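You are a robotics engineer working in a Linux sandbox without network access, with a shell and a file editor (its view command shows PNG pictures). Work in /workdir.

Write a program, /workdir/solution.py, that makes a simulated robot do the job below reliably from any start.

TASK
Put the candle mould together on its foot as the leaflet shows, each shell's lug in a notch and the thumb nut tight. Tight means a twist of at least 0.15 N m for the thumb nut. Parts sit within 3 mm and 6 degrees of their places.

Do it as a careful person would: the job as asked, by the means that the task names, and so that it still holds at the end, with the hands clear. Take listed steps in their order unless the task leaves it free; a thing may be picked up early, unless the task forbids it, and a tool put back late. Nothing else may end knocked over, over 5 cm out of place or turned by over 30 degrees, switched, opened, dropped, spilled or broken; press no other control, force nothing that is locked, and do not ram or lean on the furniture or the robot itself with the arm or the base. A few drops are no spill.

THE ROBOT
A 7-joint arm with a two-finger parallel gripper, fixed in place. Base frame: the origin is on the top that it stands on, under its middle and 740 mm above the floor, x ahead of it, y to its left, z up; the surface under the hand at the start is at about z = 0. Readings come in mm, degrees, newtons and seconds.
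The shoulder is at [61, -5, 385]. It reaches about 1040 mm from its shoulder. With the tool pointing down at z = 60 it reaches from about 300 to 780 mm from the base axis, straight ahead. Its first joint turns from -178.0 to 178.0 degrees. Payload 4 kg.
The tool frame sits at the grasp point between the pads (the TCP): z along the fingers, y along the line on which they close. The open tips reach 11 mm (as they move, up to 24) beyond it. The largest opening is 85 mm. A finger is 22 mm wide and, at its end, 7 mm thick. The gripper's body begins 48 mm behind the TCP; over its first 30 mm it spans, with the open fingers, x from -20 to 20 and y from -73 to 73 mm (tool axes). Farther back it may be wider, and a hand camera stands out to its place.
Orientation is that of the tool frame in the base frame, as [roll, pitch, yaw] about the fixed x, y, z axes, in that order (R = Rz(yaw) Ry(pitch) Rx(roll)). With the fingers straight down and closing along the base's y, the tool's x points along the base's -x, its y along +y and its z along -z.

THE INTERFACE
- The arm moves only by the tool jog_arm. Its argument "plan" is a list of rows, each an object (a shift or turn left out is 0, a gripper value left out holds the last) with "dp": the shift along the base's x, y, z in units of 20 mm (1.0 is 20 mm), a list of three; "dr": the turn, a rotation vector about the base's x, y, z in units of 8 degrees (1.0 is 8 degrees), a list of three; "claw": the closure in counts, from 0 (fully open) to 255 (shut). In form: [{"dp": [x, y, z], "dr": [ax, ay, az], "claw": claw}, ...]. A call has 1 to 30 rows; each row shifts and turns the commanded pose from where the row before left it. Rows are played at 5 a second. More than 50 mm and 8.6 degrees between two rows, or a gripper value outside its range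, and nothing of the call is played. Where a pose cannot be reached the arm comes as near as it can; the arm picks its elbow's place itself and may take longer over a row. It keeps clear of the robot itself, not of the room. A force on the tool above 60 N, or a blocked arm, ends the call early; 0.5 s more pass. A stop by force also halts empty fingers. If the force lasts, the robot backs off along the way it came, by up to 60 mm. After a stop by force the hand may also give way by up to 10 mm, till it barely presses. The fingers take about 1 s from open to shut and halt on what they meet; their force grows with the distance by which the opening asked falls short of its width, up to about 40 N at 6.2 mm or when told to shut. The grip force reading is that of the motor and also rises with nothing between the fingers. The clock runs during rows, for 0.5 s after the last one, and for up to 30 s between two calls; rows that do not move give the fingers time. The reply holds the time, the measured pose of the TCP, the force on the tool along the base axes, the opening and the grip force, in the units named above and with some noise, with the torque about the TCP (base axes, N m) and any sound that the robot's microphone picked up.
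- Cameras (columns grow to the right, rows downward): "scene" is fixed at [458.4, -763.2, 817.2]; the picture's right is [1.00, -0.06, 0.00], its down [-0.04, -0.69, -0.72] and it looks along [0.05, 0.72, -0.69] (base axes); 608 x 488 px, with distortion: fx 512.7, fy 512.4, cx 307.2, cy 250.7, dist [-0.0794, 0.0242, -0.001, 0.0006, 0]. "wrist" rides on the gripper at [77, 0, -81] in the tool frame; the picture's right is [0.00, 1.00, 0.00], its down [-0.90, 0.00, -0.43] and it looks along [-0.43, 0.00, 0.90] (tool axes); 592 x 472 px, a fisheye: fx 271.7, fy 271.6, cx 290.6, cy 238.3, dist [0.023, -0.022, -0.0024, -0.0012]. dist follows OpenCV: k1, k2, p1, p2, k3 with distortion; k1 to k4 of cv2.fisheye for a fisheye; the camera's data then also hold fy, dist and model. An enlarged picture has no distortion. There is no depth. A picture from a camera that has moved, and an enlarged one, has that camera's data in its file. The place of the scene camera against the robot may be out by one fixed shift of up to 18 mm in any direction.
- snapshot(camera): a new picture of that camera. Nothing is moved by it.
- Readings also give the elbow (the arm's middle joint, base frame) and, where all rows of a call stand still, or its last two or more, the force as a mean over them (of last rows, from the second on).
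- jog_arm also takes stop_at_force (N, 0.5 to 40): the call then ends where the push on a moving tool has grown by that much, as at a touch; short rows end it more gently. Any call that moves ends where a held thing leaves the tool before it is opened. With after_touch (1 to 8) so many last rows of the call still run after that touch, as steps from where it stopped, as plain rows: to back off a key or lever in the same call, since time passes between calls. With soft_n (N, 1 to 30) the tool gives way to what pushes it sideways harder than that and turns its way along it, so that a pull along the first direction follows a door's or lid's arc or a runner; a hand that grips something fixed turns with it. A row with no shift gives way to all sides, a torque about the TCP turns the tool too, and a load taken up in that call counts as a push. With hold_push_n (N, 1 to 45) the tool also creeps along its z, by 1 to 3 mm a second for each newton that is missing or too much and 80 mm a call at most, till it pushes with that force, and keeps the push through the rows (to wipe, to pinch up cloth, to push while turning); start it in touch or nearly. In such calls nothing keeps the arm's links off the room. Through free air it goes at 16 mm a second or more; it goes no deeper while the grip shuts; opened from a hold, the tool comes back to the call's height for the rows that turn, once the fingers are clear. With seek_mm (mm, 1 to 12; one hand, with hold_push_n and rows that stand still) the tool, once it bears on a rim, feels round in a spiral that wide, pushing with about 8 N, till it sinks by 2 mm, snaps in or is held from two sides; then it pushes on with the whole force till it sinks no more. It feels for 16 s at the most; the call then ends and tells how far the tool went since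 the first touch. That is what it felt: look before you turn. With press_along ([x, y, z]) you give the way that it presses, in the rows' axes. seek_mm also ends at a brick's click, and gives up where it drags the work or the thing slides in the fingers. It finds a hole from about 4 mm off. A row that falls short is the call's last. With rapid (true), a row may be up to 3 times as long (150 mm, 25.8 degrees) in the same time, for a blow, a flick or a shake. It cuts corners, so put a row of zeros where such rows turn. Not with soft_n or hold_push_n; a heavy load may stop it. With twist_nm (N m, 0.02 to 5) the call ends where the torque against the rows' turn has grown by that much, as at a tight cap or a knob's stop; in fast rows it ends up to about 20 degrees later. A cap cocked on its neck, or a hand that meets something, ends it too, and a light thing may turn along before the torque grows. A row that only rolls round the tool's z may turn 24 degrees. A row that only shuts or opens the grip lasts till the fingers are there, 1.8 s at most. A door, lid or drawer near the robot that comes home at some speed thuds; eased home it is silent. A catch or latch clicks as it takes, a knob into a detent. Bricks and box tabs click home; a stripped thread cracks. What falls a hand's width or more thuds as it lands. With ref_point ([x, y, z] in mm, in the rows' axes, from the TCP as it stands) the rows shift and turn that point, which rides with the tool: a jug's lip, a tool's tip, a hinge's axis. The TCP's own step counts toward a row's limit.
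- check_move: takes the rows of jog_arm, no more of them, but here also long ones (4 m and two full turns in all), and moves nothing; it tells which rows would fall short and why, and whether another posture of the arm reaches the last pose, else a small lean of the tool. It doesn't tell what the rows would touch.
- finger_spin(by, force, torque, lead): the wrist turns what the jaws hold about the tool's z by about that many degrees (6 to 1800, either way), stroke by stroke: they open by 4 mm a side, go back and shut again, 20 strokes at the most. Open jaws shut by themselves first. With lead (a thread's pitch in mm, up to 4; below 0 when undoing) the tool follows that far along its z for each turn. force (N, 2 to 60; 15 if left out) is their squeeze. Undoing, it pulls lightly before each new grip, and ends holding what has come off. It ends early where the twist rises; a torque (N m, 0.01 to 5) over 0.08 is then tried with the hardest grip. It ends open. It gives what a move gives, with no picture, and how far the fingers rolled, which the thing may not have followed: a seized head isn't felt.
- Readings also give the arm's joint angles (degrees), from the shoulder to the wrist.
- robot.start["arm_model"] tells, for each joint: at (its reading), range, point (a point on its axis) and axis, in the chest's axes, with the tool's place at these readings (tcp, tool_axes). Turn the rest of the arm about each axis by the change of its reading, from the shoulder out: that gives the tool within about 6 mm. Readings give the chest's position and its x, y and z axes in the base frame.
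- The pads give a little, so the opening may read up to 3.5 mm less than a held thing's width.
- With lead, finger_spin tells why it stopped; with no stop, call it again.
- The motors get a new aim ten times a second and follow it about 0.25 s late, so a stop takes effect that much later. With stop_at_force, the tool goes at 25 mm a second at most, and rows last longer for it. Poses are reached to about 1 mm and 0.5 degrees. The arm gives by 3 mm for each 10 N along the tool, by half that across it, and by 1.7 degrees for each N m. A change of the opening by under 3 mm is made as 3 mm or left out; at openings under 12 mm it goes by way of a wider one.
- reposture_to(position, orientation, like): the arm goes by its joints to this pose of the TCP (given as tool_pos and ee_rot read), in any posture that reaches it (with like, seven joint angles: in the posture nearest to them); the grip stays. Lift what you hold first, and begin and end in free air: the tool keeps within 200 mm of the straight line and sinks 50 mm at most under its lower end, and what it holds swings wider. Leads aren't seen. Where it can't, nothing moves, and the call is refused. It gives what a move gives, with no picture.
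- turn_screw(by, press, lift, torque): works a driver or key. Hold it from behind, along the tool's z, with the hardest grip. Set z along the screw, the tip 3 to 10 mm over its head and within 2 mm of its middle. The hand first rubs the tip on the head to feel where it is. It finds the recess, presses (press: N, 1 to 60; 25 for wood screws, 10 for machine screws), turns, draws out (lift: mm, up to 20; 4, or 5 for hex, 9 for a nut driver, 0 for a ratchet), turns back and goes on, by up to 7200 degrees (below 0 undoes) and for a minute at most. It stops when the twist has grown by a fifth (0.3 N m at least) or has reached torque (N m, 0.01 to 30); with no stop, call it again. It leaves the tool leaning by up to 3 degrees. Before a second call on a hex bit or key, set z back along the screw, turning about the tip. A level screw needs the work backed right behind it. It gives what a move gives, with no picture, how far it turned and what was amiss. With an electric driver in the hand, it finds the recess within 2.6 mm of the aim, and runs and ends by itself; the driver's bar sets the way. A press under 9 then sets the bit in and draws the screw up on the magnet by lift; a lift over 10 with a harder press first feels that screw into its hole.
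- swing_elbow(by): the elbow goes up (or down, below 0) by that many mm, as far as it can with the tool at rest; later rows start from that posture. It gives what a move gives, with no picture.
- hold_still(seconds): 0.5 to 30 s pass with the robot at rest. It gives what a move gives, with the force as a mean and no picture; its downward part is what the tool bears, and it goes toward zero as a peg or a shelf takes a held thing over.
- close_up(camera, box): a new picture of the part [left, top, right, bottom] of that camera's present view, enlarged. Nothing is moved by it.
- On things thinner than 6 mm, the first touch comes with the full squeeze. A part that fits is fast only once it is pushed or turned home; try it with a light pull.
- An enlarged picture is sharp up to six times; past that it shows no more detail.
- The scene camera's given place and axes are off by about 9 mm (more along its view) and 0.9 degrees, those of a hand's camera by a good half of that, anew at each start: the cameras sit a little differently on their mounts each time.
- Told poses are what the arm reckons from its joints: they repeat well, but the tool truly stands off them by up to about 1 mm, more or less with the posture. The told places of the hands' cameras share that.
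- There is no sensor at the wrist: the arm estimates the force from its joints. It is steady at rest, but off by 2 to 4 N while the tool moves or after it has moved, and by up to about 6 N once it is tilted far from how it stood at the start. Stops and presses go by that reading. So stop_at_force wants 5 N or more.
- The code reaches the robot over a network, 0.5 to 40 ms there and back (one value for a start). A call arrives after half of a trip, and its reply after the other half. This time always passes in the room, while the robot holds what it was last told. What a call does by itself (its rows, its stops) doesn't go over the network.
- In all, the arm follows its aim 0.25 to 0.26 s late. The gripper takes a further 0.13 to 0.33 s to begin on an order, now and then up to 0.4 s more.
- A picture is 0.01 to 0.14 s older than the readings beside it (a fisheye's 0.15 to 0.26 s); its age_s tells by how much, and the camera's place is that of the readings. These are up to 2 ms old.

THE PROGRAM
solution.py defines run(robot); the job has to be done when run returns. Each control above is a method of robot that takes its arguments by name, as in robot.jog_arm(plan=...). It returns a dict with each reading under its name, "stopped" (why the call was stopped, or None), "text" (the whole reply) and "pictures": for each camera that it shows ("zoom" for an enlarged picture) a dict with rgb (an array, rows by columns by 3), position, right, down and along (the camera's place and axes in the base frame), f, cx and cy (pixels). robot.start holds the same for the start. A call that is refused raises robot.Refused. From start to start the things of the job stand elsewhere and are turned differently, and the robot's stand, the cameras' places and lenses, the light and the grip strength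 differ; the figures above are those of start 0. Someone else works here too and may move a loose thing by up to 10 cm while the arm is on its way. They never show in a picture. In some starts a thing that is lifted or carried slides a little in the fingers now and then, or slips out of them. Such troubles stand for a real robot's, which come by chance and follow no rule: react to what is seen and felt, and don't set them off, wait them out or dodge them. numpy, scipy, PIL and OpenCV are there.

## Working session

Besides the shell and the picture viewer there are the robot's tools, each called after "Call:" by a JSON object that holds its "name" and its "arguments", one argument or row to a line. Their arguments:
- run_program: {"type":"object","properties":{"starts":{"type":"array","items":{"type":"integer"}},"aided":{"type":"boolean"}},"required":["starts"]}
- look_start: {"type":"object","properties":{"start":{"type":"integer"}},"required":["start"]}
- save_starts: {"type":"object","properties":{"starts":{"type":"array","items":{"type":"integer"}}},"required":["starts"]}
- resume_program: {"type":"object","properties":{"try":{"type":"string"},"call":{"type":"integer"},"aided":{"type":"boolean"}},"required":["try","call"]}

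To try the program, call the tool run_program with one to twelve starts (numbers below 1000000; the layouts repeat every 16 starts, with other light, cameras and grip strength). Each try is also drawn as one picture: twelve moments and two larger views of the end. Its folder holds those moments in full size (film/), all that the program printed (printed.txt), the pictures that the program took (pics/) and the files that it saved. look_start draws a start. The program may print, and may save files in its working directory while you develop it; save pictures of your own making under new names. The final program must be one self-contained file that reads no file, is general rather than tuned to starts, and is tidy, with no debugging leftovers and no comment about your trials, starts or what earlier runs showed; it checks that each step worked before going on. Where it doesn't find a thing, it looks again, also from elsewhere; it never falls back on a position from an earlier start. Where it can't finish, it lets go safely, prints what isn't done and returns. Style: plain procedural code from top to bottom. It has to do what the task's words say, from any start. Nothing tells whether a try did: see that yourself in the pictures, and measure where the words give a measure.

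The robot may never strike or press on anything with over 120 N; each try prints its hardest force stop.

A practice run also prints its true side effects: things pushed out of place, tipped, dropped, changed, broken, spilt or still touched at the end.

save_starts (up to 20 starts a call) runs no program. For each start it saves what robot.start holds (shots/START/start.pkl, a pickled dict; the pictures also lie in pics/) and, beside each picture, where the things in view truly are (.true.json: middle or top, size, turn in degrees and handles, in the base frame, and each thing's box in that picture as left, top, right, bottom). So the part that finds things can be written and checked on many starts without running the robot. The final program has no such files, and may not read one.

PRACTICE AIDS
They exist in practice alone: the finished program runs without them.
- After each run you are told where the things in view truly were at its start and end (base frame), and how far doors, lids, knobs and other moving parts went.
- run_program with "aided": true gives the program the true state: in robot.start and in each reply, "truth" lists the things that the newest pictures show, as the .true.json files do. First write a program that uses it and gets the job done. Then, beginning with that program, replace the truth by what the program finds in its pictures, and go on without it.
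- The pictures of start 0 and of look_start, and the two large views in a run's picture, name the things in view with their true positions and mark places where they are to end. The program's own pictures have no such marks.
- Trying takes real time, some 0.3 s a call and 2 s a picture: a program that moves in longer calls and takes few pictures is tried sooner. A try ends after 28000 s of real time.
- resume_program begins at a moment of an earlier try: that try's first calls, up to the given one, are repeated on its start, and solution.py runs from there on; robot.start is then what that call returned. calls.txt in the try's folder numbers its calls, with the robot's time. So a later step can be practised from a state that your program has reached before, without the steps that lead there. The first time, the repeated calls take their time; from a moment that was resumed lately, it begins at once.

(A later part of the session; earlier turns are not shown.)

```bash
cd /workdir; cat src/h_plan.py
```

```text
# ---------------------------------------------------------------- planning grasps

def bodies(name, pose):
    """A thing as simple obstacles."""
    margin = 0.3 if name in STATE["fitted"] else 3.0
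    if name == "foot":
        return [block(pose, (-58, -58, 0), (58, 58, 13.6), 2, name), post(pose, 31, 0, SOCKET_TOP, 0.5, name),
                post(pose, 2.5, 0, ROD_TIP, 3, name)]
    if name == "wick bar":
        return [block(pose, (-36, -9, 0), (36, 9, 9), margin, name)]
    if name in PARTS:
        return [post(pose, *step, margin, name, SHAPES[name]["half"]) for step in PARTS[name]["hull"]]
    if name == "leaflet":
        return [block(pose @ shift(y=-96) @ rot_x(-28), (-210, -2, 0), (210, 4, 302), 12, name),
                block(pose, (-210, -96, 0), (210, 96, 4), 4, name)]
    if "peg" in name:
        return [post(pose, 19, 0, 8, 1.5, name)]
    rims = [block(pose, *rim, 1, name) for rim in TRAY_RIMS]
    return [block(pose, (-105, -100, 0), (105, 100, 5), -0.5, "table")] + rims


def obstacles(*left_out):
    """All that is in the way; while a part or the foot is missing, that is all the room just over the table."""
    left_out += STATE["held"][:1] if STATE["held"] else ()
    found = STATE["clutter"] + [body for name, pose in STATE["places"].items() if name not in left_out
                                for body in bodies(name, pose)]
    if STATE["cramped"]:
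        found = [dict(body, margin=-12 if body["name"] == "cloth" else min(body["margin"], 0.3 * body["margin"]))
                 for body in found]
    found += own_stand() + [table_top(STATE["level"] - 0.5)]
    if set(SHAPES) - set(STATE["places"]) - STATE["absent"]:
        found.append(dict(table_top(118 if "foot" in STATE["places"] else ROD_TIP + 5), name="unknown"))
    return found


def floor_at(spot):
    """Height of the table, the tray or the foot's plate under a spot."""
    top = 0.0
    for name, pose in STATE["places"].items():
        aside = np.abs(carry(inverse(pose), spot)[:2])
        if name == "foot" and (aside < 57).all():
            top = 13.6
        elif name.startswith("tray") and (aside < (103, 98)).all():
            top = max(top, 5.0)
    return STATE["level"] + top


def rest_poses(name, spot, rest, step=15):
    """The poses, all round, in which a part lies at that angle with its middle over a spot."""
    shape = SHAPES[name]
    pose = rot_x(rest) if name == "wick bar" else rot_y(rest)
    middle = carry(pose, shape["middle"])
    pose = shift(-middle[0], -middle[1], -carry(pose, shape["edges"][:, :3])[:, 2].min()) @ pose
    span = 180 if name == "wick bar" else 360 if "shell" in name or rest % 180 else 1
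    return [shift(spot[0], spot[1], floor_at(spot)) @ rot_z(turn) @ pose for turn in range(0, span, step)]


def twins(name, pose):
    """The poses in which the part looks the same as in this one, as far as they matter for a grasp."""
    step = 360 if "shell" in name else 180 if name == "wick bar" else 15
    if name == "wick bar" and abs(pose[2, 2]) < 0.5:
        flips = np.eye(4), shift(z=9) @ rot_x(180)
        return np.array([pose @ flip @ rot_z(angle) for flip in flips for angle in (0, 180)])
    if step == 15 and abs(pose[2, 2]) < 0.5:
        pose, step = pose @ rot_z(heading(pose[2])), 180
    return np.array([pose @ rot_z(angle) for angle in range(0, 360, step)])


def pad_drop(tilt):
    """How far a pad's lowest corner lies under the point at which it grips."""
    return 11 * abs(np.sin(np.radians(tilt))) + 9 * abs(np.cos(np.radians(tilt)))


def grasp_pose(height, tilt, width, turn=0.0, aside=(0, 0)):
    """Tool pose in a part's frame that grips at that height and that far beside its axis, 9 mm from the pads' tips."""
    return shift(*aside, height) @ rot_z(turn) @ rot_y(tilt) @ DOWN @ shift(z=9 - tip_reach(width - 2))


def make_grasp(name, height, tilt, width=None, turn=0.0, aside=(0, 0), cost=0.0, final=False, frame=np.eye(4)):
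    """A way to hold a part; final marks one with which it may be fitted."""
    width = width or PARTS[name]["width"]
    slant = wrapped(tilt, 180) if abs(tilt) > 90 else tilt
    return {"tool": frame @ grasp_pose(height, tilt, width, turn, aside), "tilt": tilt, "width": width,
            "open": min(width + (10 if STATE["cramped"] else 16), 85),
            "shut": max(width - (16 if name == "plug" else 10), 0),
            "final": final, "slack": 0.0, "cost": cost + abs(slant) / 30 + 1.5 * (slant < 0)}


def spare_grasps(name):
    """Further ways to hold a part, good only for taking it out of a cramped place."""
    radius, _, top = SHAPES[name]["high"]
    make, found = partial(make_grasp, name, cost=3), []
    for tilt in (0, 15, 30, 45, -15, -30):
        drop = pad_drop(tilt)
        if "shell" in name:
            for (height, width), (turn, way) in product(((18, 45.9), (57, 51.8), (90, 45.9)), ((0, 1), (180, -1))):
                found += [make(height, way * (90 + tilt), width, turn, (2.5 + drop, 0)),
                          make(height, -way * (90 + tilt), width, turn, (-2, 0))]
        elif name == "wick bar":
            found += [make(2.2 + drop, tilt, aside=(along, 0)) for along in (-22, 22)]
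            found.append(make(drop - 3, tilt, top, frame=shift(z=top / 2) @ rot_x(90)))
        else:
            found += [make(min(top - 7.5, 16) + drop, tilt), make(0.6 * top, 90 + tilt, aside=(3, 0))]
        if "band" in name and abs(tilt) <= 15:
            found += [make(5 + drop, tilt, 6.5, aside=(0, side * (radius - 3.3))) for side in (1, -1)]
        if 180 in PARTS[name]["rests"]:
            depth, width = (7, 57) if name == "collar" else (11, 2 * radius)
            found.append(make(depth - drop, 180 + tilt, width))
        if name == "thumb nut":
            found.append(make(drop - 9, tilt, top, turn=90, frame=shift(z=top / 2) @ rot_y(90)))
    return found


def grasps(name):
    """Ways to hold a part, the plainest first."""
    radius, _, top = SHAPES[name]["high"]
    make, found = partial(make_grasp, name), spare_grasps(name) if STATE["cramped"] else []
    for tilt in (0, 15, 30, 45, 58, 64, 70, -15, -25, -35):
        height = PARTS[name]["grip"] + pad_drop(tilt)
        found.append(make(height, tilt, final=name != "thumb nut" or tilt == 0))
        if "shell" in name:
            found.append(make(height, tilt, turn=180, final=True))
        if name == "wick bar":
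            found.append(make(height, tilt, 72, 90, cost=2, final=True))
        if name == "wick bar" and tilt >= 45:
            found.append(make(height, tilt, 72, 90, (0, pad_drop(tilt - 90) - 6.8), cost=3))
        if 180 in PARTS[name]["rests"]:
            found.append(make(top - 2.5 - pad_drop(tilt), 180 + tilt, 2 * radius))
    if "shell" in name:
        found.append(make(99, 90, turn=180, final=name == "first shell"))
        for turn, way in ((0, 1), (180, -1)):
            found.append(make(PARTS[name]["grip"] + 9, 0, turn=turn, aside=(7, 0), cost=0.3, final=True))
            for tilt in (70, 90, 110, 125):
                found += [make(97, way * tilt, turn=turn, aside=(2.5 + pad_drop(tilt - 90), 0)),
                          make(97, -way * tilt, turn=turn, aside=(2, 0))]
            for tilt, side in product((25, 45, 60, -25), (1, -1)):
                found.append(make(100, tilt, 44.7, turn + 18 * side, (3.5, 0.6 * side), cost=3))
    return sorted(found, key=lambda grasp: grasp["cost"])


def seat_poses(name):
    """The poses in which a part may end."""
    seat = STATE["places"]["foot"] @ shift(z=PARTS[name]["seat"])
    if name == "first shell":
        return np.array([seat, seat @ rot_z(180)])
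    if name == "second shell":
        taken = STATE["places"]["first shell"][:3, 0] @ seat[:3, 0] > 0
        return np.array([seat @ rot_z(180 if taken else 0)])
    return twins(name, seat)


def from_rod(pose):
    """How far a pose lies beside the foot's rod."""
    return float(np.linalg.norm(pose[:2, 3] - STATE["places"]["foot"][:2, 3]))


def lifting_stops(hand, sideways=False, part=None):
    """Shifts that lead from a grasp out into free air: upwards, first sideways, or to take a part off the rod."""
    back = -hand[:3, 2] * [1, 1, 0]
    rise = max(135 - hand[2, 3], 55)
    if part is not None and from_rod(part) < 20:
        return np.array([[0, 0, 0], [0, 0, 10], [0, 0, 28], [0, 0, max(ROD_TIP + 20 - part[2, 3], 55)]])
    if sideways:
        return np.array([[0, 0, 0], [0, 0, 10], 90 * unit(back) + [0, 0, 22], 110 * unit(back) + [0, 0, rise]])
    return np.array([[0, 0, 0], [0, 0, 10], [0, 0, 28], 60 * back + [0, 0, rise]])


def fitting_stops(name, seat, hand):
    """Shifts from a part's seat: where it is let go, lined up, over the rod, and two from which to look."""
    part = PARTS[name]
    out = 4 * seat[:3, 0] if "shell" in name else np.zeros(3)
    above = ROD_TIP + 8 - part["seat"]
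    stops = [[0, 0, 7.5 if name == "plug" else 0], out + [0, 0, part["entry"] - part["seat"]], out + [0, 0, above]]
    tip = carry(STATE["places"]["foot"], [0, 0, ROD_TIP])
    for side in (45, -45):
        look = tip - carry(hand, [35, side, 120])
        stops.append([look[0], look[1], max(look[2], above + 4)])
    return np.array(stops, float)


def open_ways(hands, parts, stops, hand_groups, part_groups, around):
    """Postures in which the hand and the part can run through the stops.

    Gives for each the index of its pose, its joints at the last stop and its cost.
    """
    ground = [body for body in around if body["name"] == "table"]
    rest = [body for body in around if body["name"] != "table"]
    index = np.flatnonzero(clearance(shifted(hands, stops[:, 0]), hand_groups, ground, 1.0) >= 0)
    gaps = np.full(len(hands), 10.0)
    for leg in range(stops.shape[1] - 1):
        way = stops[:, leg + 1] - stops[:, leg]
        for share in np.linspace(0, 1, 2 + int(np.linalg.norm(way, axis=1).max() / 12))[min(leg, 1):]:
            offsets = (stops[:, leg] + share * way)[index]
            gaps[index] = np.minimum(gaps[index], clearance(shifted(hands[index], offsets), hand_groups, rest, 10.0))
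            if part_groups and leg > 1:
                gaps[index] = np.minimum(gaps[index], 2 + clearance(shifted(parts[index], offsets), part_groups, rest))
            index = index[gaps[index] >= 0]
    if not len(index):
        return index, np.zeros((0, 7)), np.zeros(0)
    which, joints = postures(shifted(hands[index], stops[index, 0]))
    index, cost = index[which], np.zeros(len(which))
    for leg in range(stops.shape[1]):
        if len(index):
            joints = follow(joints, shifted(hands[index], stops[index, leg]), 5)
            good = joint_room(joints) > 2
            good[good] = arm_clearance(joints[good], around) > 0
            index, joints, cost = index[good], joints[good], np.maximum(cost[good], strain(joints[good]))
    for barred in STATE["barred"]:
        good = np.abs(joints - barred).max(1) > 15
        index, joints, cost = index[good], joints[good], cost[good]
    return index, joints, cost + (10 - gaps[index]) / 4


def grasp_points(name, grasp, on_foot):
    """Points of the open hand and the shut pads; on the foot, the pads on a shell may brush the other one."""
    pads = [] if on_foot and "shell" in name else hand_points(grasp["width"])[0:6:5]
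    return [(points, radius - grasp["slack"]) for points, radius in hand_points(grasp["open"]) + pads]


def picking_ways(name, poses, grasp):
    """Ways to take the part from, or set it down in, any of these poses."""
    hands = poses @ grasp["tool"]
    styles = [(k, sideways) for k, hand in enumerate(hands) for sideways in (False, True)
              if hand[2, 2] < 0.05 and (not sideways or hand[2, 2] > -0.92)]
    if not styles:
        return []
    index = np.array([k for k, _ in styles])
    stops = np.array([lifting_stops(hands[k], sideways, poses[k]) for k, sideways in styles])
    on_foot = from_rod(poses[0]) < 20
    part_groups = [] if on_foot else [(SHAPES[name]["edges"][::8, :3], 0.0)]
    hand_groups = grasp_points(name, grasp, on_foot)
    found = open_ways(hands[index], poses[index], stops, hand_groups, part_groups, obstacles(name))
    return [{"part": poses[index[k]], "stops": stops[k], "joints": joints, "cost": cost + styles[k][1]}
            for k, joints, cost in zip(*found)]


def fitting_ways(name, grasp):
    """Ways to bring the part to its seat on the foot."""
    seats = seat_poses(name)
    hands = seats @ grasp["tool"]
    stops = np.array([fitting_stops(name, seat, hand) for seat, hand in zip(seats, hands)])
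    found = open_ways(hands, seats, stops, grasp_points(name, grasp, True), [], obstacles(name))
    return [{"part": seats[k], "stops": stops[k], "joints": joints, "cost": cost} for k, joints, cost in zip(*found)]


def best_pair(picks, drops):
    """The cheapest pick and drop that go together, and their cost."""
    starts, ends = (np.array([way["joints"] for way in ways]) for ways in (picks, drops))
    cost = (np.array([way["cost"] for way in picks])[:, None] + np.array([way["cost"] for way in drops])
            + distance(starts, joints_now())[:, None] + distance(starts[:, None], ends[None]))
    first, second = np.unravel_index(cost.argmin(), cost.shape)
    return cost[first, second], picks[first], drops[second]


def free_spots(name):
    """Places on the bare table with much room round them, within easy reach."""
    cells = GROUND[::5, ::5][cv2.erode(STATE["top"].astype(np.uint8), np.ones((45, 45)))[::5, ::5] > 0]
    cells = cells[(np.abs(np.hypot(cells[:, 0], cells[:, 1]) - 500) < 130) & (cells[:, 0] > 0)]
    around = [body for body in obstacles(name) if body["name"] != "table"]
    room = np.min([gap_to(body, cells + [0, 0, height]) for body in around for height in (5, 70)], 0)
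    room[[floor_at(cell) > STATE["level"] for cell in cells]] -= 20
    worth = np.minimum(room, 110) - np.linalg.norm(cells[:, :2] - hand_pose()[:2, 3], axis=1) / 15
    spots = []
    while len(spots) < 4 and room.max(initial=0) > 45:
        spots.append(cells[np.where(room > 45, worth, -np.inf).argmax()])
        room[np.linalg.norm(cells - spots[-1], axis=1) < 120] = 0
    return spots


def laying_poses(name, rest):
    """Poses on free spots in which a part may be left at that angle; on its side, it must be possible to right it."""
    families = [twins(name, shift(z=0.7) @ pose)
                for spot in free_spots(name) for pose in rest_poses(name, spot, rest, 30)]
    poses = np.array([pose for family in families for pose in family]).reshape(-1, 4, 4)
    if rest % 180 and families:
        righting = [grasp for grasp in grasps(name) if abs(grasp["tilt"]) in (45, 58, 64, 90)]
        ways = [way for grasp in righting for way in picking_ways(name, poses, grasp)]
        good = {way["part"].tobytes() for way in ways if way["cost"] < 4}
        poses = np.array([family for family in families if any(twin.tobytes() in good for twin in family)])
    return poses.reshape(-1, 4, 4)


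def best_plan(name, rest=None):
    """The best way to take a part and fit it, or to lay it down at that angle; None if there is none."""
    poses = None if rest is None else laying_poses(name, rest)
    best = None
    for grasp in grasps(name):
        if (rest is None and not grasp["final"]) or (best and best["cost"] < grasp["cost"] + 3):
            continue
        picks = picking_ways(name, twins(name, STATE["places"][name]), grasp)
        drops = picks and (fitting_ways(name, grasp) if rest is None else picking_ways(name, poses, grasp))
        if drops:
            cost, pick, drop = best_pair(picks, drops)
            if not best or cost + grasp["cost"] < best["cost"]:
                best = {"cost": cost + grasp["cost"], "grasp": grasp, "pick": pick, "drop": drop, "rest": rest}
    return best


def next_plan(name, due=True):
    """A plan that fits a part which is due or, failing that, one that lays it down where it is easier to take."""
    rests = [rest for rest in PARTS[name]["rests"] if abs(rest) < lean(STATE["places"][name]) + 20]
    return next(filter(None, (best_plan(name, rest) for rest in [None] * due + rests)), None)


def helps_to_move(others, name):
    """Whether there would be a plan for a part if these others were gone."""
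    places = STATE["places"]
    STATE["places"] = dict(places, **{other: shift(z=-500) for other in others})
    plan = next_plan(name)
    STATE["places"] = places
    return plan is not None


def plan_for_room(name):
    """A loose part that is in this one's way, and a plan that lays it down elsewhere."""
    places = STATE["places"]
    apart = {other: np.linalg.norm(places[other][:3, 3] - places[name][:3, 3])
             for other in PARTS if other != name and other in places and other not in STATE["fitted"]}
    near = sorted((other for other in apart if apart[other] < 250), key=apart.get)
    if near and helps_to_move(near, name):
        for other in sorted(near, key=lambda other: not helps_to_move([other], name)):
            plan = next_plan(other, False)
            if plan:
                return other, plan
    return name, None


def plan_for(name):
    """The part to move next for this one's sake, and the plan; narrow margins are the last resort."""
    for cramped in (False, True):
        STATE["cramped"] = cramped
        plan = next_plan(name)
        moved, plan = (name, plan) if plan else plan_for_room(name)
        if plan:
            break
    return moved, plan


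def over_table(points):
    """The share of the points that lie over the table's top."""
    return ndimage.map_coordinates(STATE["top"], cell_of(points).T[::-1], float, order=0).mean()


def roomy_shifts(name):
    """Short free ways along the table that take a part to where it has more room, the best first."""
    pose = STATE["places"][name]
    points = SHAPES[name]["edges"][::4, :3]
    around = [body for body in obstacles(name) if body["name"] != "table"]
    found = []
    for span, bearing in product((50, 90), range(0, 360, 20)):
        way = span * rot_z(bearing)[:3, 0]
        path = shifted(np.tile(pose, (10, 1, 1)), np.linspace(0 * way, way, 10))
        gaps = np.array([gap_to(body, path[:, None, :3, 3] + points @ pose[:3, :3].T).min(1) for body in around])
        end = carry(path[-1], SHAPES[name]["middle"])
        if over_table(end + patch(60, 60)) == 1 and (gaps >= np.minimum(gaps[:, :1] - 1, 0)).all():
            room = min(gaps[:, -1].min(), 60) + 200 * over_table(end + patch(160, 160))
            found.append((max(abs(np.hypot(*end[:2]) - 480) - 120, 0) / 2 + span / 10 - room, way))
    return [way for _, way in sorted(found, key=lambda choice: choice[0])]


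def plan_for_drag(name):
    """A pose of the shut finger tips on a part, its stops and posture, and a way along which to draw the part."""
    pose, groups = STATE["places"][name], hand_points(0)
    spot = carry(pose, SHAPES[name]["middle"]) * [1, 1, 0]
    column = spot + patch(8, 8) + np.arange(0, 120)[:, None, None] * [0, 0, 1]
    top = column[inside(SHAPES[name], carry(inverse(pose), column))][:, 2].max(initial=floor_at(spot) + 1)
    hands = np.array([shift(*spot) @ grasp_pose(top + pad_drop(tilt), tilt, 2, turn)
                      for tilt in (0, 20, 35, 50, 62, -20, -35) for turn in range(0, 360, 30)])
    stops = np.array([lifting_stops(hand) for hand in hands])
    index, joints, cost = open_ways(hands, hands, stops, groups, [], obstacles(name))
    cost += np.array([lean(hand @ DOWN) for hand in hands])[index] / 15 + distance(joints, joints_now())
    for way in roomy_shifts(name)[:8] if len(index) else ():
        onward = np.concatenate([stops[:, :1], stops + way], 1)
        free = np.isin(index, open_ways(hands, hands, onward, groups, [], obstacles(name))[0])
        if free.any():
            best = np.argmin(np.where(free, cost, np.inf))
            return hands[index[best]], stops[index[best]], joints[best], way
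    return None


def move_foot(pose):
    """Notes a new pose for the foot, and so for all that is fitted on it."""
    change = pose @ inverse(STATE["places"]["foot"])
    for name in ["foot"] + STATE["fitted"]:
        STATE["places"][name] = change @ STATE["places"][name]


def foot_is_handy(name):
    """Whether the part that is due can be fitted, and the nut turned, with the foot where it stands."""
    hands = seat_poses("thumb nut") @ grasps("thumb nut")[0]["tool"]
    return (clearance(hands, hand_points(45), obstacles("foot", *PARTS)).min() > 0
            and all(any(fitting_ways(part, grasp) for grasp in grasps(part) if grasp["final"])
                    for part in (name, "thumb nut")))


def handy_shifts(name):
    """Short free ways along the table that take the foot to where it is handy, the best first."""
    foot = STATE["places"]["foot"]
    around = [body for body in obstacles("foot", *STATE["fitted"]) if body["name"] != "table"]
    plate = patch(58, 58, rim=1)[::3] + [0, 0, 6]
    ways = [span * rot_z(bearing)[:3, 0] for span in (45, 75, 105, 140) for bearing in range(0, 360, 30)]
    for way in sorted(ways, key=lambda way: abs(np.linalg.norm(foot[:3, 3] + way) - 400) + 0.7 * np.linalg.norm(way)):
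        path = shifted(np.tile(foot, (8, 1, 1)), np.linspace(way / 8, way, 8))
        if over_table(carry(path[-1], 1.3 * plate)) == 1 and clearance(path, [(plate, 0.0)], around).min() >= 0:
            move_foot(path[-1])
            handy = foot_is_handy(name)
            move_foot(foot)
            if handy:
                yield way


def plan_for_foot(name):
    """A grasp of the foot's socket, its stops and posture, and a way to a handy place along the closing line."""
    middle, groups = shift(*STATE["places"]["foot"][:3, 3]), hand_points(80)
    for way in handy_shifts(name):
        hands = np.array([middle @ grasp_pose(17 + pad_drop(tilt), tilt, 62, heading(way) + turn)
                          for tilt in (50, 58, 64, 70) for turn in (80, 90, 100, -80, -90, -100)])
        stops = np.array([lifting_stops(hand) for hand in hands])
        index, joints, cost = open_ways(hands, hands, stops, groups, [], obstacles())
        onward = np.concatenate([stops[:, :1], stops + way], 1)
        free = np.isin(index, open_ways(hands, hands, onward, groups, [], obstacles("foot", *STATE["fitted"]))[0])
        if free.any():
            best = np.argmin(np.where(free, cost + distance(joints, joints_now()), np.inf))
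            return hands[index[best]], stops[index[best]], joints[best], way
    return None


def order_shells():
    """Names the two shells so that they go in with the least trouble."""
    places, costs = STATE["places"], []
    pair = places["first shell"], places["second shell"]
    for order in (pair, pair[::-1]):
        places["first shell"], places["second shell"] = order
        first = best_plan("first shell")
        places["first shell"] = first["drop"]["part"] if first else seat_poses("first shell")[0]
        STATE["fitted"].append("first shell")
        costs.append(sum(plan["cost"] if plan else 30 for plan in (first, best_plan("second shell"))))
        STATE["fitted"].pop()
    places["first shell"], places["second shell"] = pair if costs[0] <= costs[1] else pair[::-1]
```

```bash
cd /workdir; cat src/i_see.py src/j_map.py src/k_find.py
```

```text
# ---------------------------------------------------------------- measuring

def blockers_for(name, here):
    """The other parts near a place, which may hide some of the named one there."""
    held = STATE["held"][0] if STATE["held"] else None
    return [(SHAPES[other], pose) for other, pose in STATE["places"].items()
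            if other not in (name, held) and other in SHAPES and np.linalg.norm(pose[:3, 3] - here) < 220]


def corners(name, pose):
    low, high = SHAPES[name]["low"], SHAPES[name]["high"]
    return carry(pose, np.stack(np.meshgrid(*zip(low, high)), -1).reshape(-1, 3))


def zoom_on_foot(margin=8.0):
    marks = [[0, 0, ROD_TIP], [45, 0, 13], [-45, 0, 13], [0, 45, 13], [0, -45, 13]]
    return zoom_on(carry(STATE["places"]["foot"], marks), margin)


def measure_foot(views):
    """Refits the foot, with all that is on it, if the views show it near its noted pose; gives how well they do."""
    shape, foot = SHAPES["foot"], STATE["places"]["foot"]
    blockers, slack = blockers_for("foot", foot[:3, 3]), (3, 3, 1, 0.15, 0.15, 1)
    fits = [refine(shape, foot, views, slack, 1.5, blockers)]
    if fits[0][1] < 0.4:
        starts = [foot @ rot_z(turn) for turn in (0, -5, 5)]
        fits.append(best_fit(shape, starts, views, slack[:5] + (3,), 14, blockers, 0.25))
    pose, score = best_of(fits)
    trace("foot", [f[1] for f in fits], pose[:3, 3] - foot[:3, 3], heading(pose[:3, 0]), "tip", carry(pose, [0, 0, ROD_TIP]))
    if score < 0.28:
        return 0.0
    move_foot(pose)
    return score


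def foot_in_view(view, reach):
    """The foot's pose as this one view alone tells it, and how well it fits."""
    camera = camera_of(view)
    way = unit(carry(STATE["places"]["foot"], [0, 0, 40]) - camera[:3, 3])
    across = unit(np.cross(way, camera[:3, 1]))
    starts = best_shifts(SHAPES["foot"], STATE["places"]["foot"], [view], reach,
                         axes=np.c_[across, np.cross(way, across)], count=3)
    slack = 15, 15, 15, 0.7, 0.7, 3
    return best_of(refine(SHAPES["foot"], start, [view], slack, 3.0, finest=0.35) for start, _ in starts)


def align_mount(sights):
    """Sets the camera's mount and the foot's pose so that all sights of the foot agree."""
    marks = np.array([[0, 0, ROD_TIP], [0, 0, 90], [40, 0, 22], [-40, 0, 22], [0, 40, 22], [0, -40, 22]])
    foot = STATE["places"]["foot"]

    def unpack(x):
        return MOUNT @ shift(*x[:3]) @ spin(x[3:6]), foot @ shift(*x[6:9]) @ rot_z(x[9])

    def misses(x):
        mount, pose = unpack(x)
        rays = [unit(carry(inverse(view["hand"] @ mount) @ pose, marks)) - unit(carry(seen, marks))
                for view, seen in sights]
        return np.r_[np.ravel(rays) / 0.002, x[:3] / 6, x[3:6] / 0.6, (pose[2, 3] - 0.3) / 0.4]

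    STATE["mount"], STATE["places"]["foot"] = unpack(least_squares(misses, np.zeros(10), loss="soft_l1").x)


def polish_mount(views):
    """Refines the camera's mount and the foot's pose together on the views' edges; gives the share met."""
    shape = SHAPES["foot"]
    for width in (1.0, 0.6, 0.4, 0.25):
        foot = STATE["places"]["foot"]
        match = gather(shape, foot, views, 2.5 * width, ())
        jacobian = np.c_[match["by_pose"], match["by_mount"]]
        step = solve_step(match, jacobian, (3, 3, 0.01, 0.01, 0.01, 2, 2, 2, 2, 0.3, 0.3, 0.3), [width] * 6)
        STATE["places"]["foot"] = nudged(foot, step[:6], carry(foot, shape["middle"]))
        STATE["mount"] = STATE["mount"] @ shift(*step[6:9]) @ spin(step[9:])
    return float(agreement(match, jacobian @ step, 0.25)[0].mean())


def calibrate(guess):
    """Looks at the foot from several sides, and so finds it and how the camera sits on the hand."""
    STATE["places"]["foot"], sights, misses = guess, [], 0
    for span, slant, side in ((330, 15, 0), (300, 40, 90), (250, 50, 120), (240, 50, 180), (330, 45, 215),
                              (250, 46, 270), (230, 25, 340)):
        point = carry(STATE["places"]["foot"], [0, 0, 80])
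        if misses > 1 or not go_to_look(point, [span], [slant], heading(point) + side + np.arange(-40, 41, 10), 20.0):
            continue
        for view in zoom_on_foot(25):
            pose, score = foot_in_view(view, 30 if len(sights) < 3 else 12)
            trace("calibration view", span, slant, side, score, pose[:3, 3])
            misses = 0 if score > 0.3 else misses + 1
            if not misses:
                sights.append((view, inverse(camera_of(view)) @ pose))
                align_mount(sights)
    views = [view for view, _ in sights]
    if misses > 1 or len(views) < 3 or polish_mount(views) < 0.3:
        del STATE["places"]["foot"]
        STATE["mount"] = MOUNT
        return False
    foot = STATE["places"]["foot"]
    fits = [refine(SHAPES["foot"], foot @ rot_z(turn), views, (0.3, 0.3, 0.1, 0.01, 0.01, 1), 0.5) for turn in (0, 90)]
    STATE["places"]["foot"] = best_of(fits)[0]
    STATE["level"] = STATE["places"]["foot"][2, 3]
    trace("calibrated", [f[1] for f in fits], STATE["mount"][:3, 3], turn_between(MOUNT, STATE["mount"]), STATE["places"]["foot"][:3, 3], heading(STATE["places"]["foot"][:3, 0]))
    return True


# ---------------------------------------------------------------- the table seen from above

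STEP = 4.0
GROUND = np.stack(np.meshgrid(np.arange(-320, 1000, STEP), np.arange(-760, 760, STEP), [0.0]), -1)[:, :, 0]

# Middle and half width of the hue, then the ranges of saturation and of brightness.
COLOURS = {"bluish": (199, 25, 0.12, 0.6, 0.2, 9), "table": (199, 12, 0.15, 0.5, 0.15, 9),
           "white": (0, 180, 0, 0.15, 0.5, 9), "dark": (0, 180, 0, 0.2, 0.08, 0.42), "wood": (37, 10, 0.2, 0.7, 0.3, 9),
           "cloth": (336, 20, 0.2, 0.9, 0.2, 9), "plug": (7, 10, 0.5, 1, 0.25, 9),
           "blue band": (224, 15, 0.42, 1, 0.1, 9), "yellow band": (53, 12, 0.3, 1, 0.3, 9),
           "collar": (120, 36, 0.25, 1, 0.12, 9), "wick bar": (23, 8, 0.35, 1, 0.2, 9),
           "thumb nut": (47, 15, 0.35, 1, 0.15, 9)}
TABLE_TINT = np.array([0.82, 1.04, 1.14])


def coloured(view, colour):
    """Which pixels have that colour; "odd" asks for sharp edges and for all that is neither table nor tray."""
    if colour == "odd":
        across, down = slopes(view, 1.0)
        busy = cv2.dilate(np.clip(np.sqrt((across ** 2 + down ** 2).sum(2)) - 0.7, 0, 1), np.ones((3, 3)))
        return np.maximum(busy, 1 - coloured(view, "table") - coloured(view, "white"))
    balanced = cv2.GaussianBlur(view["rgb"], (0, 0), 0.7) * np.float32(STATE["balance"] / 255)
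    hue, purity, value = cv2.split(cv2.cvtColor(balanced, cv2.COLOR_RGB2HSV))
    middle, half, *bounds = COLOURS[colour]
    return ((np.abs(wrapped(hue - middle)) <= half) & (purity >= bounds[0]) & (purity <= bounds[1])
            & (value >= bounds[2]) & (value <= bounds[3])).astype(np.float32)


def balance_colours(views):
    """Takes out the camera's colour cast by the table's known tint."""
    pixels = np.vstack([view["rgb"][coloured(view, "bluish") > 0] for view in views]) + 1.0
    if len(pixels):
        STATE["balance"] = TABLE_TINT / np.median(pixels / pixels.mean(1, keepdims=True), 0)


def colour_share(views, colour, points):
    """The share of the points that have that colour, in the view where it is greatest."""
    shares = [0.0]
    for view in views:
        pixels = to_pixels(view, carry(inverse(camera_of(view)), points))
        columns, rows = np.round(pixels[in_frame(view, pixels)]).astype(int).T
        shares.append(coloured(view, colour)[rows, columns].sum() / len(points))
    return float(max(shares))


def cell_of(points):
    return (np.asarray(points)[..., :2] - GROUND[0, 0, :2]) / STEP


def hull_points(body, margin):
    """Corners of a block or a post, grown by a margin."""
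    if "radius" in body:
        angle = np.linspace(-np.pi, np.pi, 13) / (2 if body["cut"] else 1)
        rim = np.c_[np.cos(angle), np.sin(angle)] * (body["radius"] + margin) - [margin * body["cut"], 0]
        local = np.vstack([np.c_[rim, np.full(13, height)] for height in body["span"]])
    else:
        local = body["middle"] + (body["half"] + margin) * (2 * np.indices((2, 2, 2)).reshape(3, -1).T - 1)
    return carry(inverse(body["back"]), local)


def ground_pixels(view):
    """Where the view shows each cell of the table's plane, and how sharply."""
    local = carry(inverse(camera_of(view)), GROUND)
    pixels = to_pixels(view, local).astype(np.float32)
    sharpness = np.clip(camera_of(view)[2, 3] / np.linalg.norm(local, axis=-1), 0, 1) ** 3
    return pixels, (in_frame(view, pixels) * sharpness).astype(np.float32)


def ground_layer(view, colour):
    """The view's pixels of a colour as they lie in the table's plane."""
    smooth = cv2.GaussianBlur(coloured(view, colour), (0, 0), 1.0)
    return cv2.remap(smooth, ground_pixels(view)[0], None, cv2.INTER_LINEAR)


def open_ground(view, margin):
    """How well the view sees each cell of the table's plane past the fingers and the known bodies."""
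    eye = camera_of(view)[:3, 3]
    weight = ground_pixels(view)[1]
    fingers = [block(view["hand"] @ place, -half, half, 0) for place, half in hand_boxes(view["width"])[:12]]
    for body in fingers + [body for body in obstacles() if body["name"] not in ("table", "unknown", "cloth")]:
        points = hull_points(body, margin)
        scale = eye[2] / np.maximum(eye[2] - points[:, 2:], 5.0)
        cv2.fillConvexPoly(weight, cv2.convexHull(np.round(cell_of(eye + (points - eye) * scale)).astype(np.int32)), 0)
    if "leaflet" in STATE["places"]:
        weight *= STATE["top"]
    if STATE["clutter"]:
        weight *= cv2.dilate(cv2.blur(ground_layer(view, "cloth"), (3, 3)), np.ones((7, 7))) < 0.7
    return weight


def at_height(view, layer, height):
    """A layer of the table's plane as it lies in a plane that much higher."""
    eye = camera_of(view)[:3, 3]
    scale = eye[2] / max(eye[2] - height, 20)
    return cv2.warpAffine(layer, np.c_[scale * np.eye(2), (1 - scale) * cell_of(eye)], layer.shape[::-1],
                          flags=cv2.INTER_LINEAR | cv2.WARP_INVERSE_MAP)


def shares_of(views, margin, colour, heights, unseen=0.0):
    """For each height and cell, the share of the views that show the colour at that height over the cell."""
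    total = np.full((len(heights),) + GROUND.shape[:2], 0.1, np.float32)
    seen = total * unseen
    for view in views:
        weight = open_ground(view, margin)
        layer = weight * ground_layer(view, colour)
        seen += np.array([at_height(view, layer, height) for height in heights])
        total += np.array([at_height(view, weight, height) for height in heights])
    return seen / total


def peaks_of(score, apart, count):
    """Rows and columns of a layer's highest peaks."""
    rows, columns = np.nonzero((score == ndimage.maximum_filter(score, int(2 * apart / STEP) + 1)) & (score > 0))
    return [(rows[k], columns[k]) for k in np.argsort(-score[rows, columns])[:count]]


def map_table(views):
    """Notes how far the table's top reaches."""
    blue = cv2.erode((shares_of(views, 15, "table", [0])[0] > 0.5).astype(np.uint8), np.ones((5, 5)))
    labels, _ = ndimage.label(blue)
    large = np.bincount(labels.ravel())[labels] > 200
    top = np.zeros(blue.shape, np.uint8)
    if (blue & large).any():
        cv2.fillConvexPoly(top, cv2.convexHull(cv2.findNonZero(blue & large)), 1)
    STATE["top"] = cv2.dilate(top, np.ones((5, 5))) > 0


def patch(half_x, half_y, y=0.0, rim=1000.0):
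    """Points that fill a rectangle, or only a rim of it."""
    grid = np.meshgrid(np.arange(-half_x, half_x + 1, 2.0), np.arange(-half_y, half_y + 1, 2.0), [0])
    points = np.stack(grid, -1).reshape(-1, 3)
    return points[(np.abs(points[:, :2]) > [half_x - rim, half_y - rim]).any(1)] + [0, y, 0]


# What large things look like from above: colour, height, weight and where, and the turn after which they repeat.
PATTERNS = {
    "leaflet": ([(colour, z, weight, patch(206, 4, 0.53 * z - 96)) for z in (14, 130, 250)
                 for colour, weight in (("white", 0.2), ("table", -0.5))]
                + [("table", 0, 0.3, patch(210, 8, -108)),
                   ("table", 0, 0.3, patch(232, 50, -46)[np.abs(patch(232, 50)[:, 0]) > 214])], 360),
    "foot": ([("dark", 13, 1.0, patch(54, 54, rim=24)), ("dark", 13, -1.0, patch(80, 80, rim=18))], 90),
    "tray": ([("white", 5, 0.7, patch(96, 92, rim=50)), ("table", 0, 0.3, patch(124, 120, rim=14)),
              ("white", 5, -0.5, patch(124, 120, rim=14))], 90),
}


def pattern_spots(kind, views, count):
    """The likeliest poses of a large thing, each with how well the colours agree."""
    marks, period = PATTERNS[kind]
    layers = [shares_of(views, 10, colour, [height], 0.3)[0] for colour, height, _, _ in marks]
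    turns = np.arange(0, period, 3.0)
    best, which = np.full(GROUND.shape[:2], -9.0), np.zeros(GROUND.shape[:2])
    for turn in turns:
        score = 0
        for layer, (_, _, weight, points) in zip(layers, marks):
            cells = np.round(carry(rot_z(turn), points)[:, :2] / STEP).astype(int)
            half = np.abs(cells).max()
            kernel = np.zeros((2 * half + 1, 2 * half + 1), np.float32)
            np.add.at(kernel, (half + cells[:, 1], half + cells[:, 0]), weight / len(cells))
            score = score + cv2.filter2D(layer, -1, kernel)
        best, which = np.maximum(best, score), np.where(score > best, turn, which)
    peaks = peaks_of(best * STATE["top"], 80, count)
    return [(shift(*GROUND[cell]) @ rot_z(which[cell]), best[cell]) for cell in peaks]


def map_cloth(views):
    """Notes the room that cloth on the table takes up, as a field of distances to it."""
    STATE["clutter"] = []
    solid = shares_of(views, 6, "cloth", np.arange(4, 124, 8)).T > 0.65
    solid &= ndimage.binary_opening(solid[..., :3].any(-1) & STATE["top"].T, np.ones((5, 5)))[..., None]
    if solid.sum() > 300:
        solid = np.maximum.accumulate(solid[..., ::-1], -1)[..., ::-1]
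        cells = np.argwhere(solid.any(-1))
        (x0, y0), (x1, y1) = cells.min(0), cells.max(0) + 1
        room = np.pad(~solid[x0:x1, y0:y1], ((10, 10), (10, 10), (0, 5)), constant_values=True)
        cell = np.array([STEP, STEP, 8.0])
        STATE["clutter"] = [{"name": "cloth", "back": inverse(shift(*GROUND[y0, x0] + [-10, -10, 0.5] * cell)),
                             "cell": cell, "field": ndimage.distance_transform_edt(room, cell), "margin": 4.0}]


def part_spots(name, views, count):
    """The likeliest places on the table for a part that none of the known things accounts for."""
    if "shell" in name:
        score = shares_of(views, 5, "odd", (5, 55, 105), 0.2).sum(0)
    else:
        score = shares_of(views, 5, name, [SHAPES[name]["middle"][2] + 4])[0]
        score += shares_of(views, 5, "odd", [12])[0] * (0.5 if name == "thumb nut" else 0.02)
    size = min(SHAPES[name]["reach"], 25)
    score = cv2.GaussianBlur(score * STATE["top"], (0, 0), 0.85 * size / STEP)
    trace(name, "spots", [(GROUND[cell][:2], score[cell]) for cell in peaks_of(score, size, count)])
    return [GROUND[cell] for cell in peaks_of(score, size, count) if score[cell] > 0.03]


# ---------------------------------------------------------------- finding the things

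def survey(attempt):
    """Pictures of all the table from high above; each attempt takes them from other places."""
    here = hand_pose()
    move_to(shift(z=max(min(390 - here[2, 3], 200), 0)) @ here, 200)
    around = own_stand() + [table_top(300)] if "leaflet" not in STATE["places"] else obstacles()
    views = []
    bearings = np.linspace(75, -110, 6) + (0, 18, -18)[attempt % 3]
    for bearing in bearings if heading(here[:3, 3]) > -20 else bearings[::-1]:
        over = rot_z(bearing) @ shift((470, 580, 400)[attempt % 3], 0, 390)
        joints = postures(np.array([over @ rot_z(side) @ DOWN @ shift(x=-77) for side in (90, -90)]))[1]
        joints = joints[arm_clearance(joints, around) > 0]
        if len(joints) and travel(joints[np.argmin(strain(joints) + distance(joints, joints_now()))], around):
            views.append(snapshot())
    return views


def find_large(kind, views, least):
    """Poses of the large things of a kind whose colours agree at least that well, the best first."""
    spots = pattern_spots(kind, views, 3)
    trace(kind, [(pose[:2, 3], heading(pose[:3, 0]), likeness) for pose, likeness in spots])
    return [shift(z=STATE["level"]) @ pose for pose, likeness in spots if likeness > least]


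def find_leaflet(views):
    """Notes how far the table reaches and where the leaflet stands on it."""
    STATE["places"].pop("leaflet", None)
    map_table(views)
    for pose in find_large("leaflet", views, 0.45)[:1]:
        STATE["places"]["leaflet"] = pose


def measure_tray(name, spot):
    """Notes the pose of a tray near a spot, if there is one, and the round pegs on it."""
    views = []
    for _ in range(2):
        views += closer_view(spot[:3, 3], 130, views)
    starts = [fit for turn in (0, 90) for fit in best_shifts(TRAY, spot @ rot_z(turn), views, 12, count=5)]
    fits = [refine(TRAY, start, views, (3, 3, 0.1, 0.01, 0.01, 2), 2.0, finest=0.5) for start, _ in starts]
    rim, disc = patch(103, 98, rim=1.5) + [0, 0, 9], patch(13, 13, rim=4) + [0, 0, 8]
    tray, score = best_of((pose, score + colour_share(views, "wood", carry(pose, rim))) for pose, score in fits)
    trace(name, score, tray[:3, 3], heading(tray[:3, 0]))
    if score > 0.6:
        STATE["places"][name] = tray
        for turn in (0, 90, 180, 270):
            peg = tray @ rot_z(turn) @ shift(50, 50, 5)
            trace("  peg", colour_share(views, "wood", carry(peg, disc)))
            if colour_share(views, "wood", carry(peg, disc)) > 0.6:
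                STATE["places"][f"peg {turn} of {name}"] = peg


def sunk(name, pose):
    """How far a part in that pose would reach into the table."""
    return STATE["level"] - carry(pose, SHAPES[name]["edges"][:, :3])[:, 2].min()


def inspect(name, spot):
    """Looks closely at a spot from two sides; gives the pose of the part there, or None if it is not there."""
    shape, views = SHAPES[name], []
    for _ in range(2):
        views += closer_view(np.r_[spot[:2], shape["middle"][2]], shape["reach"] + 30, views)
    blockers = blockers_for(name, spot)
    ring = [spot] + [spot + 26 * rot_z(turn)[:3, 0] for turn in range(0, 360, 60) if "shell" in name]
    rests = PARTS[name]["rests"] + ((20, 40) if "shell" not in name else ())
    best = None, 0.38
    for rest, spots in [(0, [spot])] + [(rest, ring) for rest in rests if rest or len(ring) > 1]:
        step = 15 if rest in (0, 95.4, -90) else 20
        starts = [pose for middle in spots for pose in rest_poses(name, middle, rest, step)]
        level = best_fit(shape, starts, views, (4, 4, 1.5, 0.1, 0.1, 8), 18, blockers)
        loose, score = refine(shape, level[0], views, (3, 3, 3, 10, 10, 10), 3.0, blockers, finest=0.3)
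        trace("inspect", name, spot[:2], rest, len(spots), level[1], level[0][:3, 3], heading(level[0][:3, 0]), "loose", score, lean(loose))
        fits = [level, (loose, score - 0.08)]
        best = best_of([best] + [(pose, share - 0.08 * max(sunk(name, pose) - 2, 0)) for pose, share in fits])
        if best[1] > (0.5 if "shell" in name else 0.62):
            break
    return best[0]


def find_part(name, views):
    """Notes where a part lies; tells whether it was at any of the places that the views suggest."""
    for spot in part_spots(name, views, 4):
        STATE["tag"] = name + " %.0f %.0f" % tuple(spot[:2])
        pose = inspect(name, spot)
        if pose is not None:
            STATE["places"][name] = pose
            return True
    return False


def views_round(spot):
    """Two wide pictures of the table round a spot."""
    views = []
    for _ in range(2):
        if go_to_look(np.r_[spot[:2], 0], (340, 400), (10, 25), np.arange(0, 360, 30), 12.0, views, True):
            views.append(snapshot())
    return views


def search(name):
    """Looks for a part, first round where it was last seen and then all over the table."""
    get_clear()
    if name in STATE["lost"] and find_part(name, views_round(carry(STATE["lost"][name], SHAPES[name]["middle"]))):
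        return True
    return any(find_part(name, survey(attempt)) for attempt in (1, 2, 0))


def find_missing(needed):
    """Looks for the parts that have been lost from sight; tells whether the needed one is known then."""
    for name in PARTS:
        if name not in STATE["places"] and (name == needed or name not in STATE["absent"]) and not search(name):
            STATE["absent"].add(name)
    return needed in STATE["places"]


def find_foot_again():
    """Looks for the foot once it has been moved; tells whether it was found."""
    places = STATE["places"]
    old = places["foot"]
    get_clear()
    for attempt in range(4):
        mould = {name: places.pop(name) for name in ["foot"] + STATE["fitted"]}
        spots, views = find_large("foot", survey(attempt) if attempt else views_round(old[:3, 3]), 0.3)[:1], []
        for spot in spots * 2:
            views += closer_view(spot[:3, 3] + [0, 0, 70], 100, views)
        places.update(mould)
        for spot in spots:
            turn = wrapped(heading(spot[:3, 0]) - heading(old[:3, 0]), 90)
            fits = []
            for angle in (turn, turn - np.copysign(90, turn)):
                move_foot(shift(*spot[:2, 3], old[2, 3]) @ rot_z(heading(old[:3, 0]) + angle))
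                score = measure_foot(views)
                fits.append((places["foot"], score * (1 - abs(angle) / 1200)))
            pose, score = best_of(fits)
            move_foot(pose if score else old)
            if score:
                return True
    return False


def learn_scene():
    """Finds what is on the table; tells whether the foot is among it."""
    places, views = STATE["places"], []
    for attempt in (0, 0, 1, 2):
        STATE["tag"] = "survey"
        views = survey(attempt) + (views if attempt else [])
        balance_colours(views)
        find_leaflet(views)
        STATE["tag"] = "cal"
        if ("leaflet" in places or attempt == 2) and any(calibrate(foot) for foot in find_large("foot", views, 0.35)):
            break
    else:
        return False
    find_leaflet(views)
    map_cloth(views)
    STATE["tag"] = "tray"
    for number, spot in enumerate(find_large("tray", views, 0.5)):
        measure_tray(f"tray {number}", spot)
    for name in sorted(PARTS, key=lambda name: ("shell" in name) + 2 * (name == "thumb nut")):
        find_part(name, views)
    return True
```

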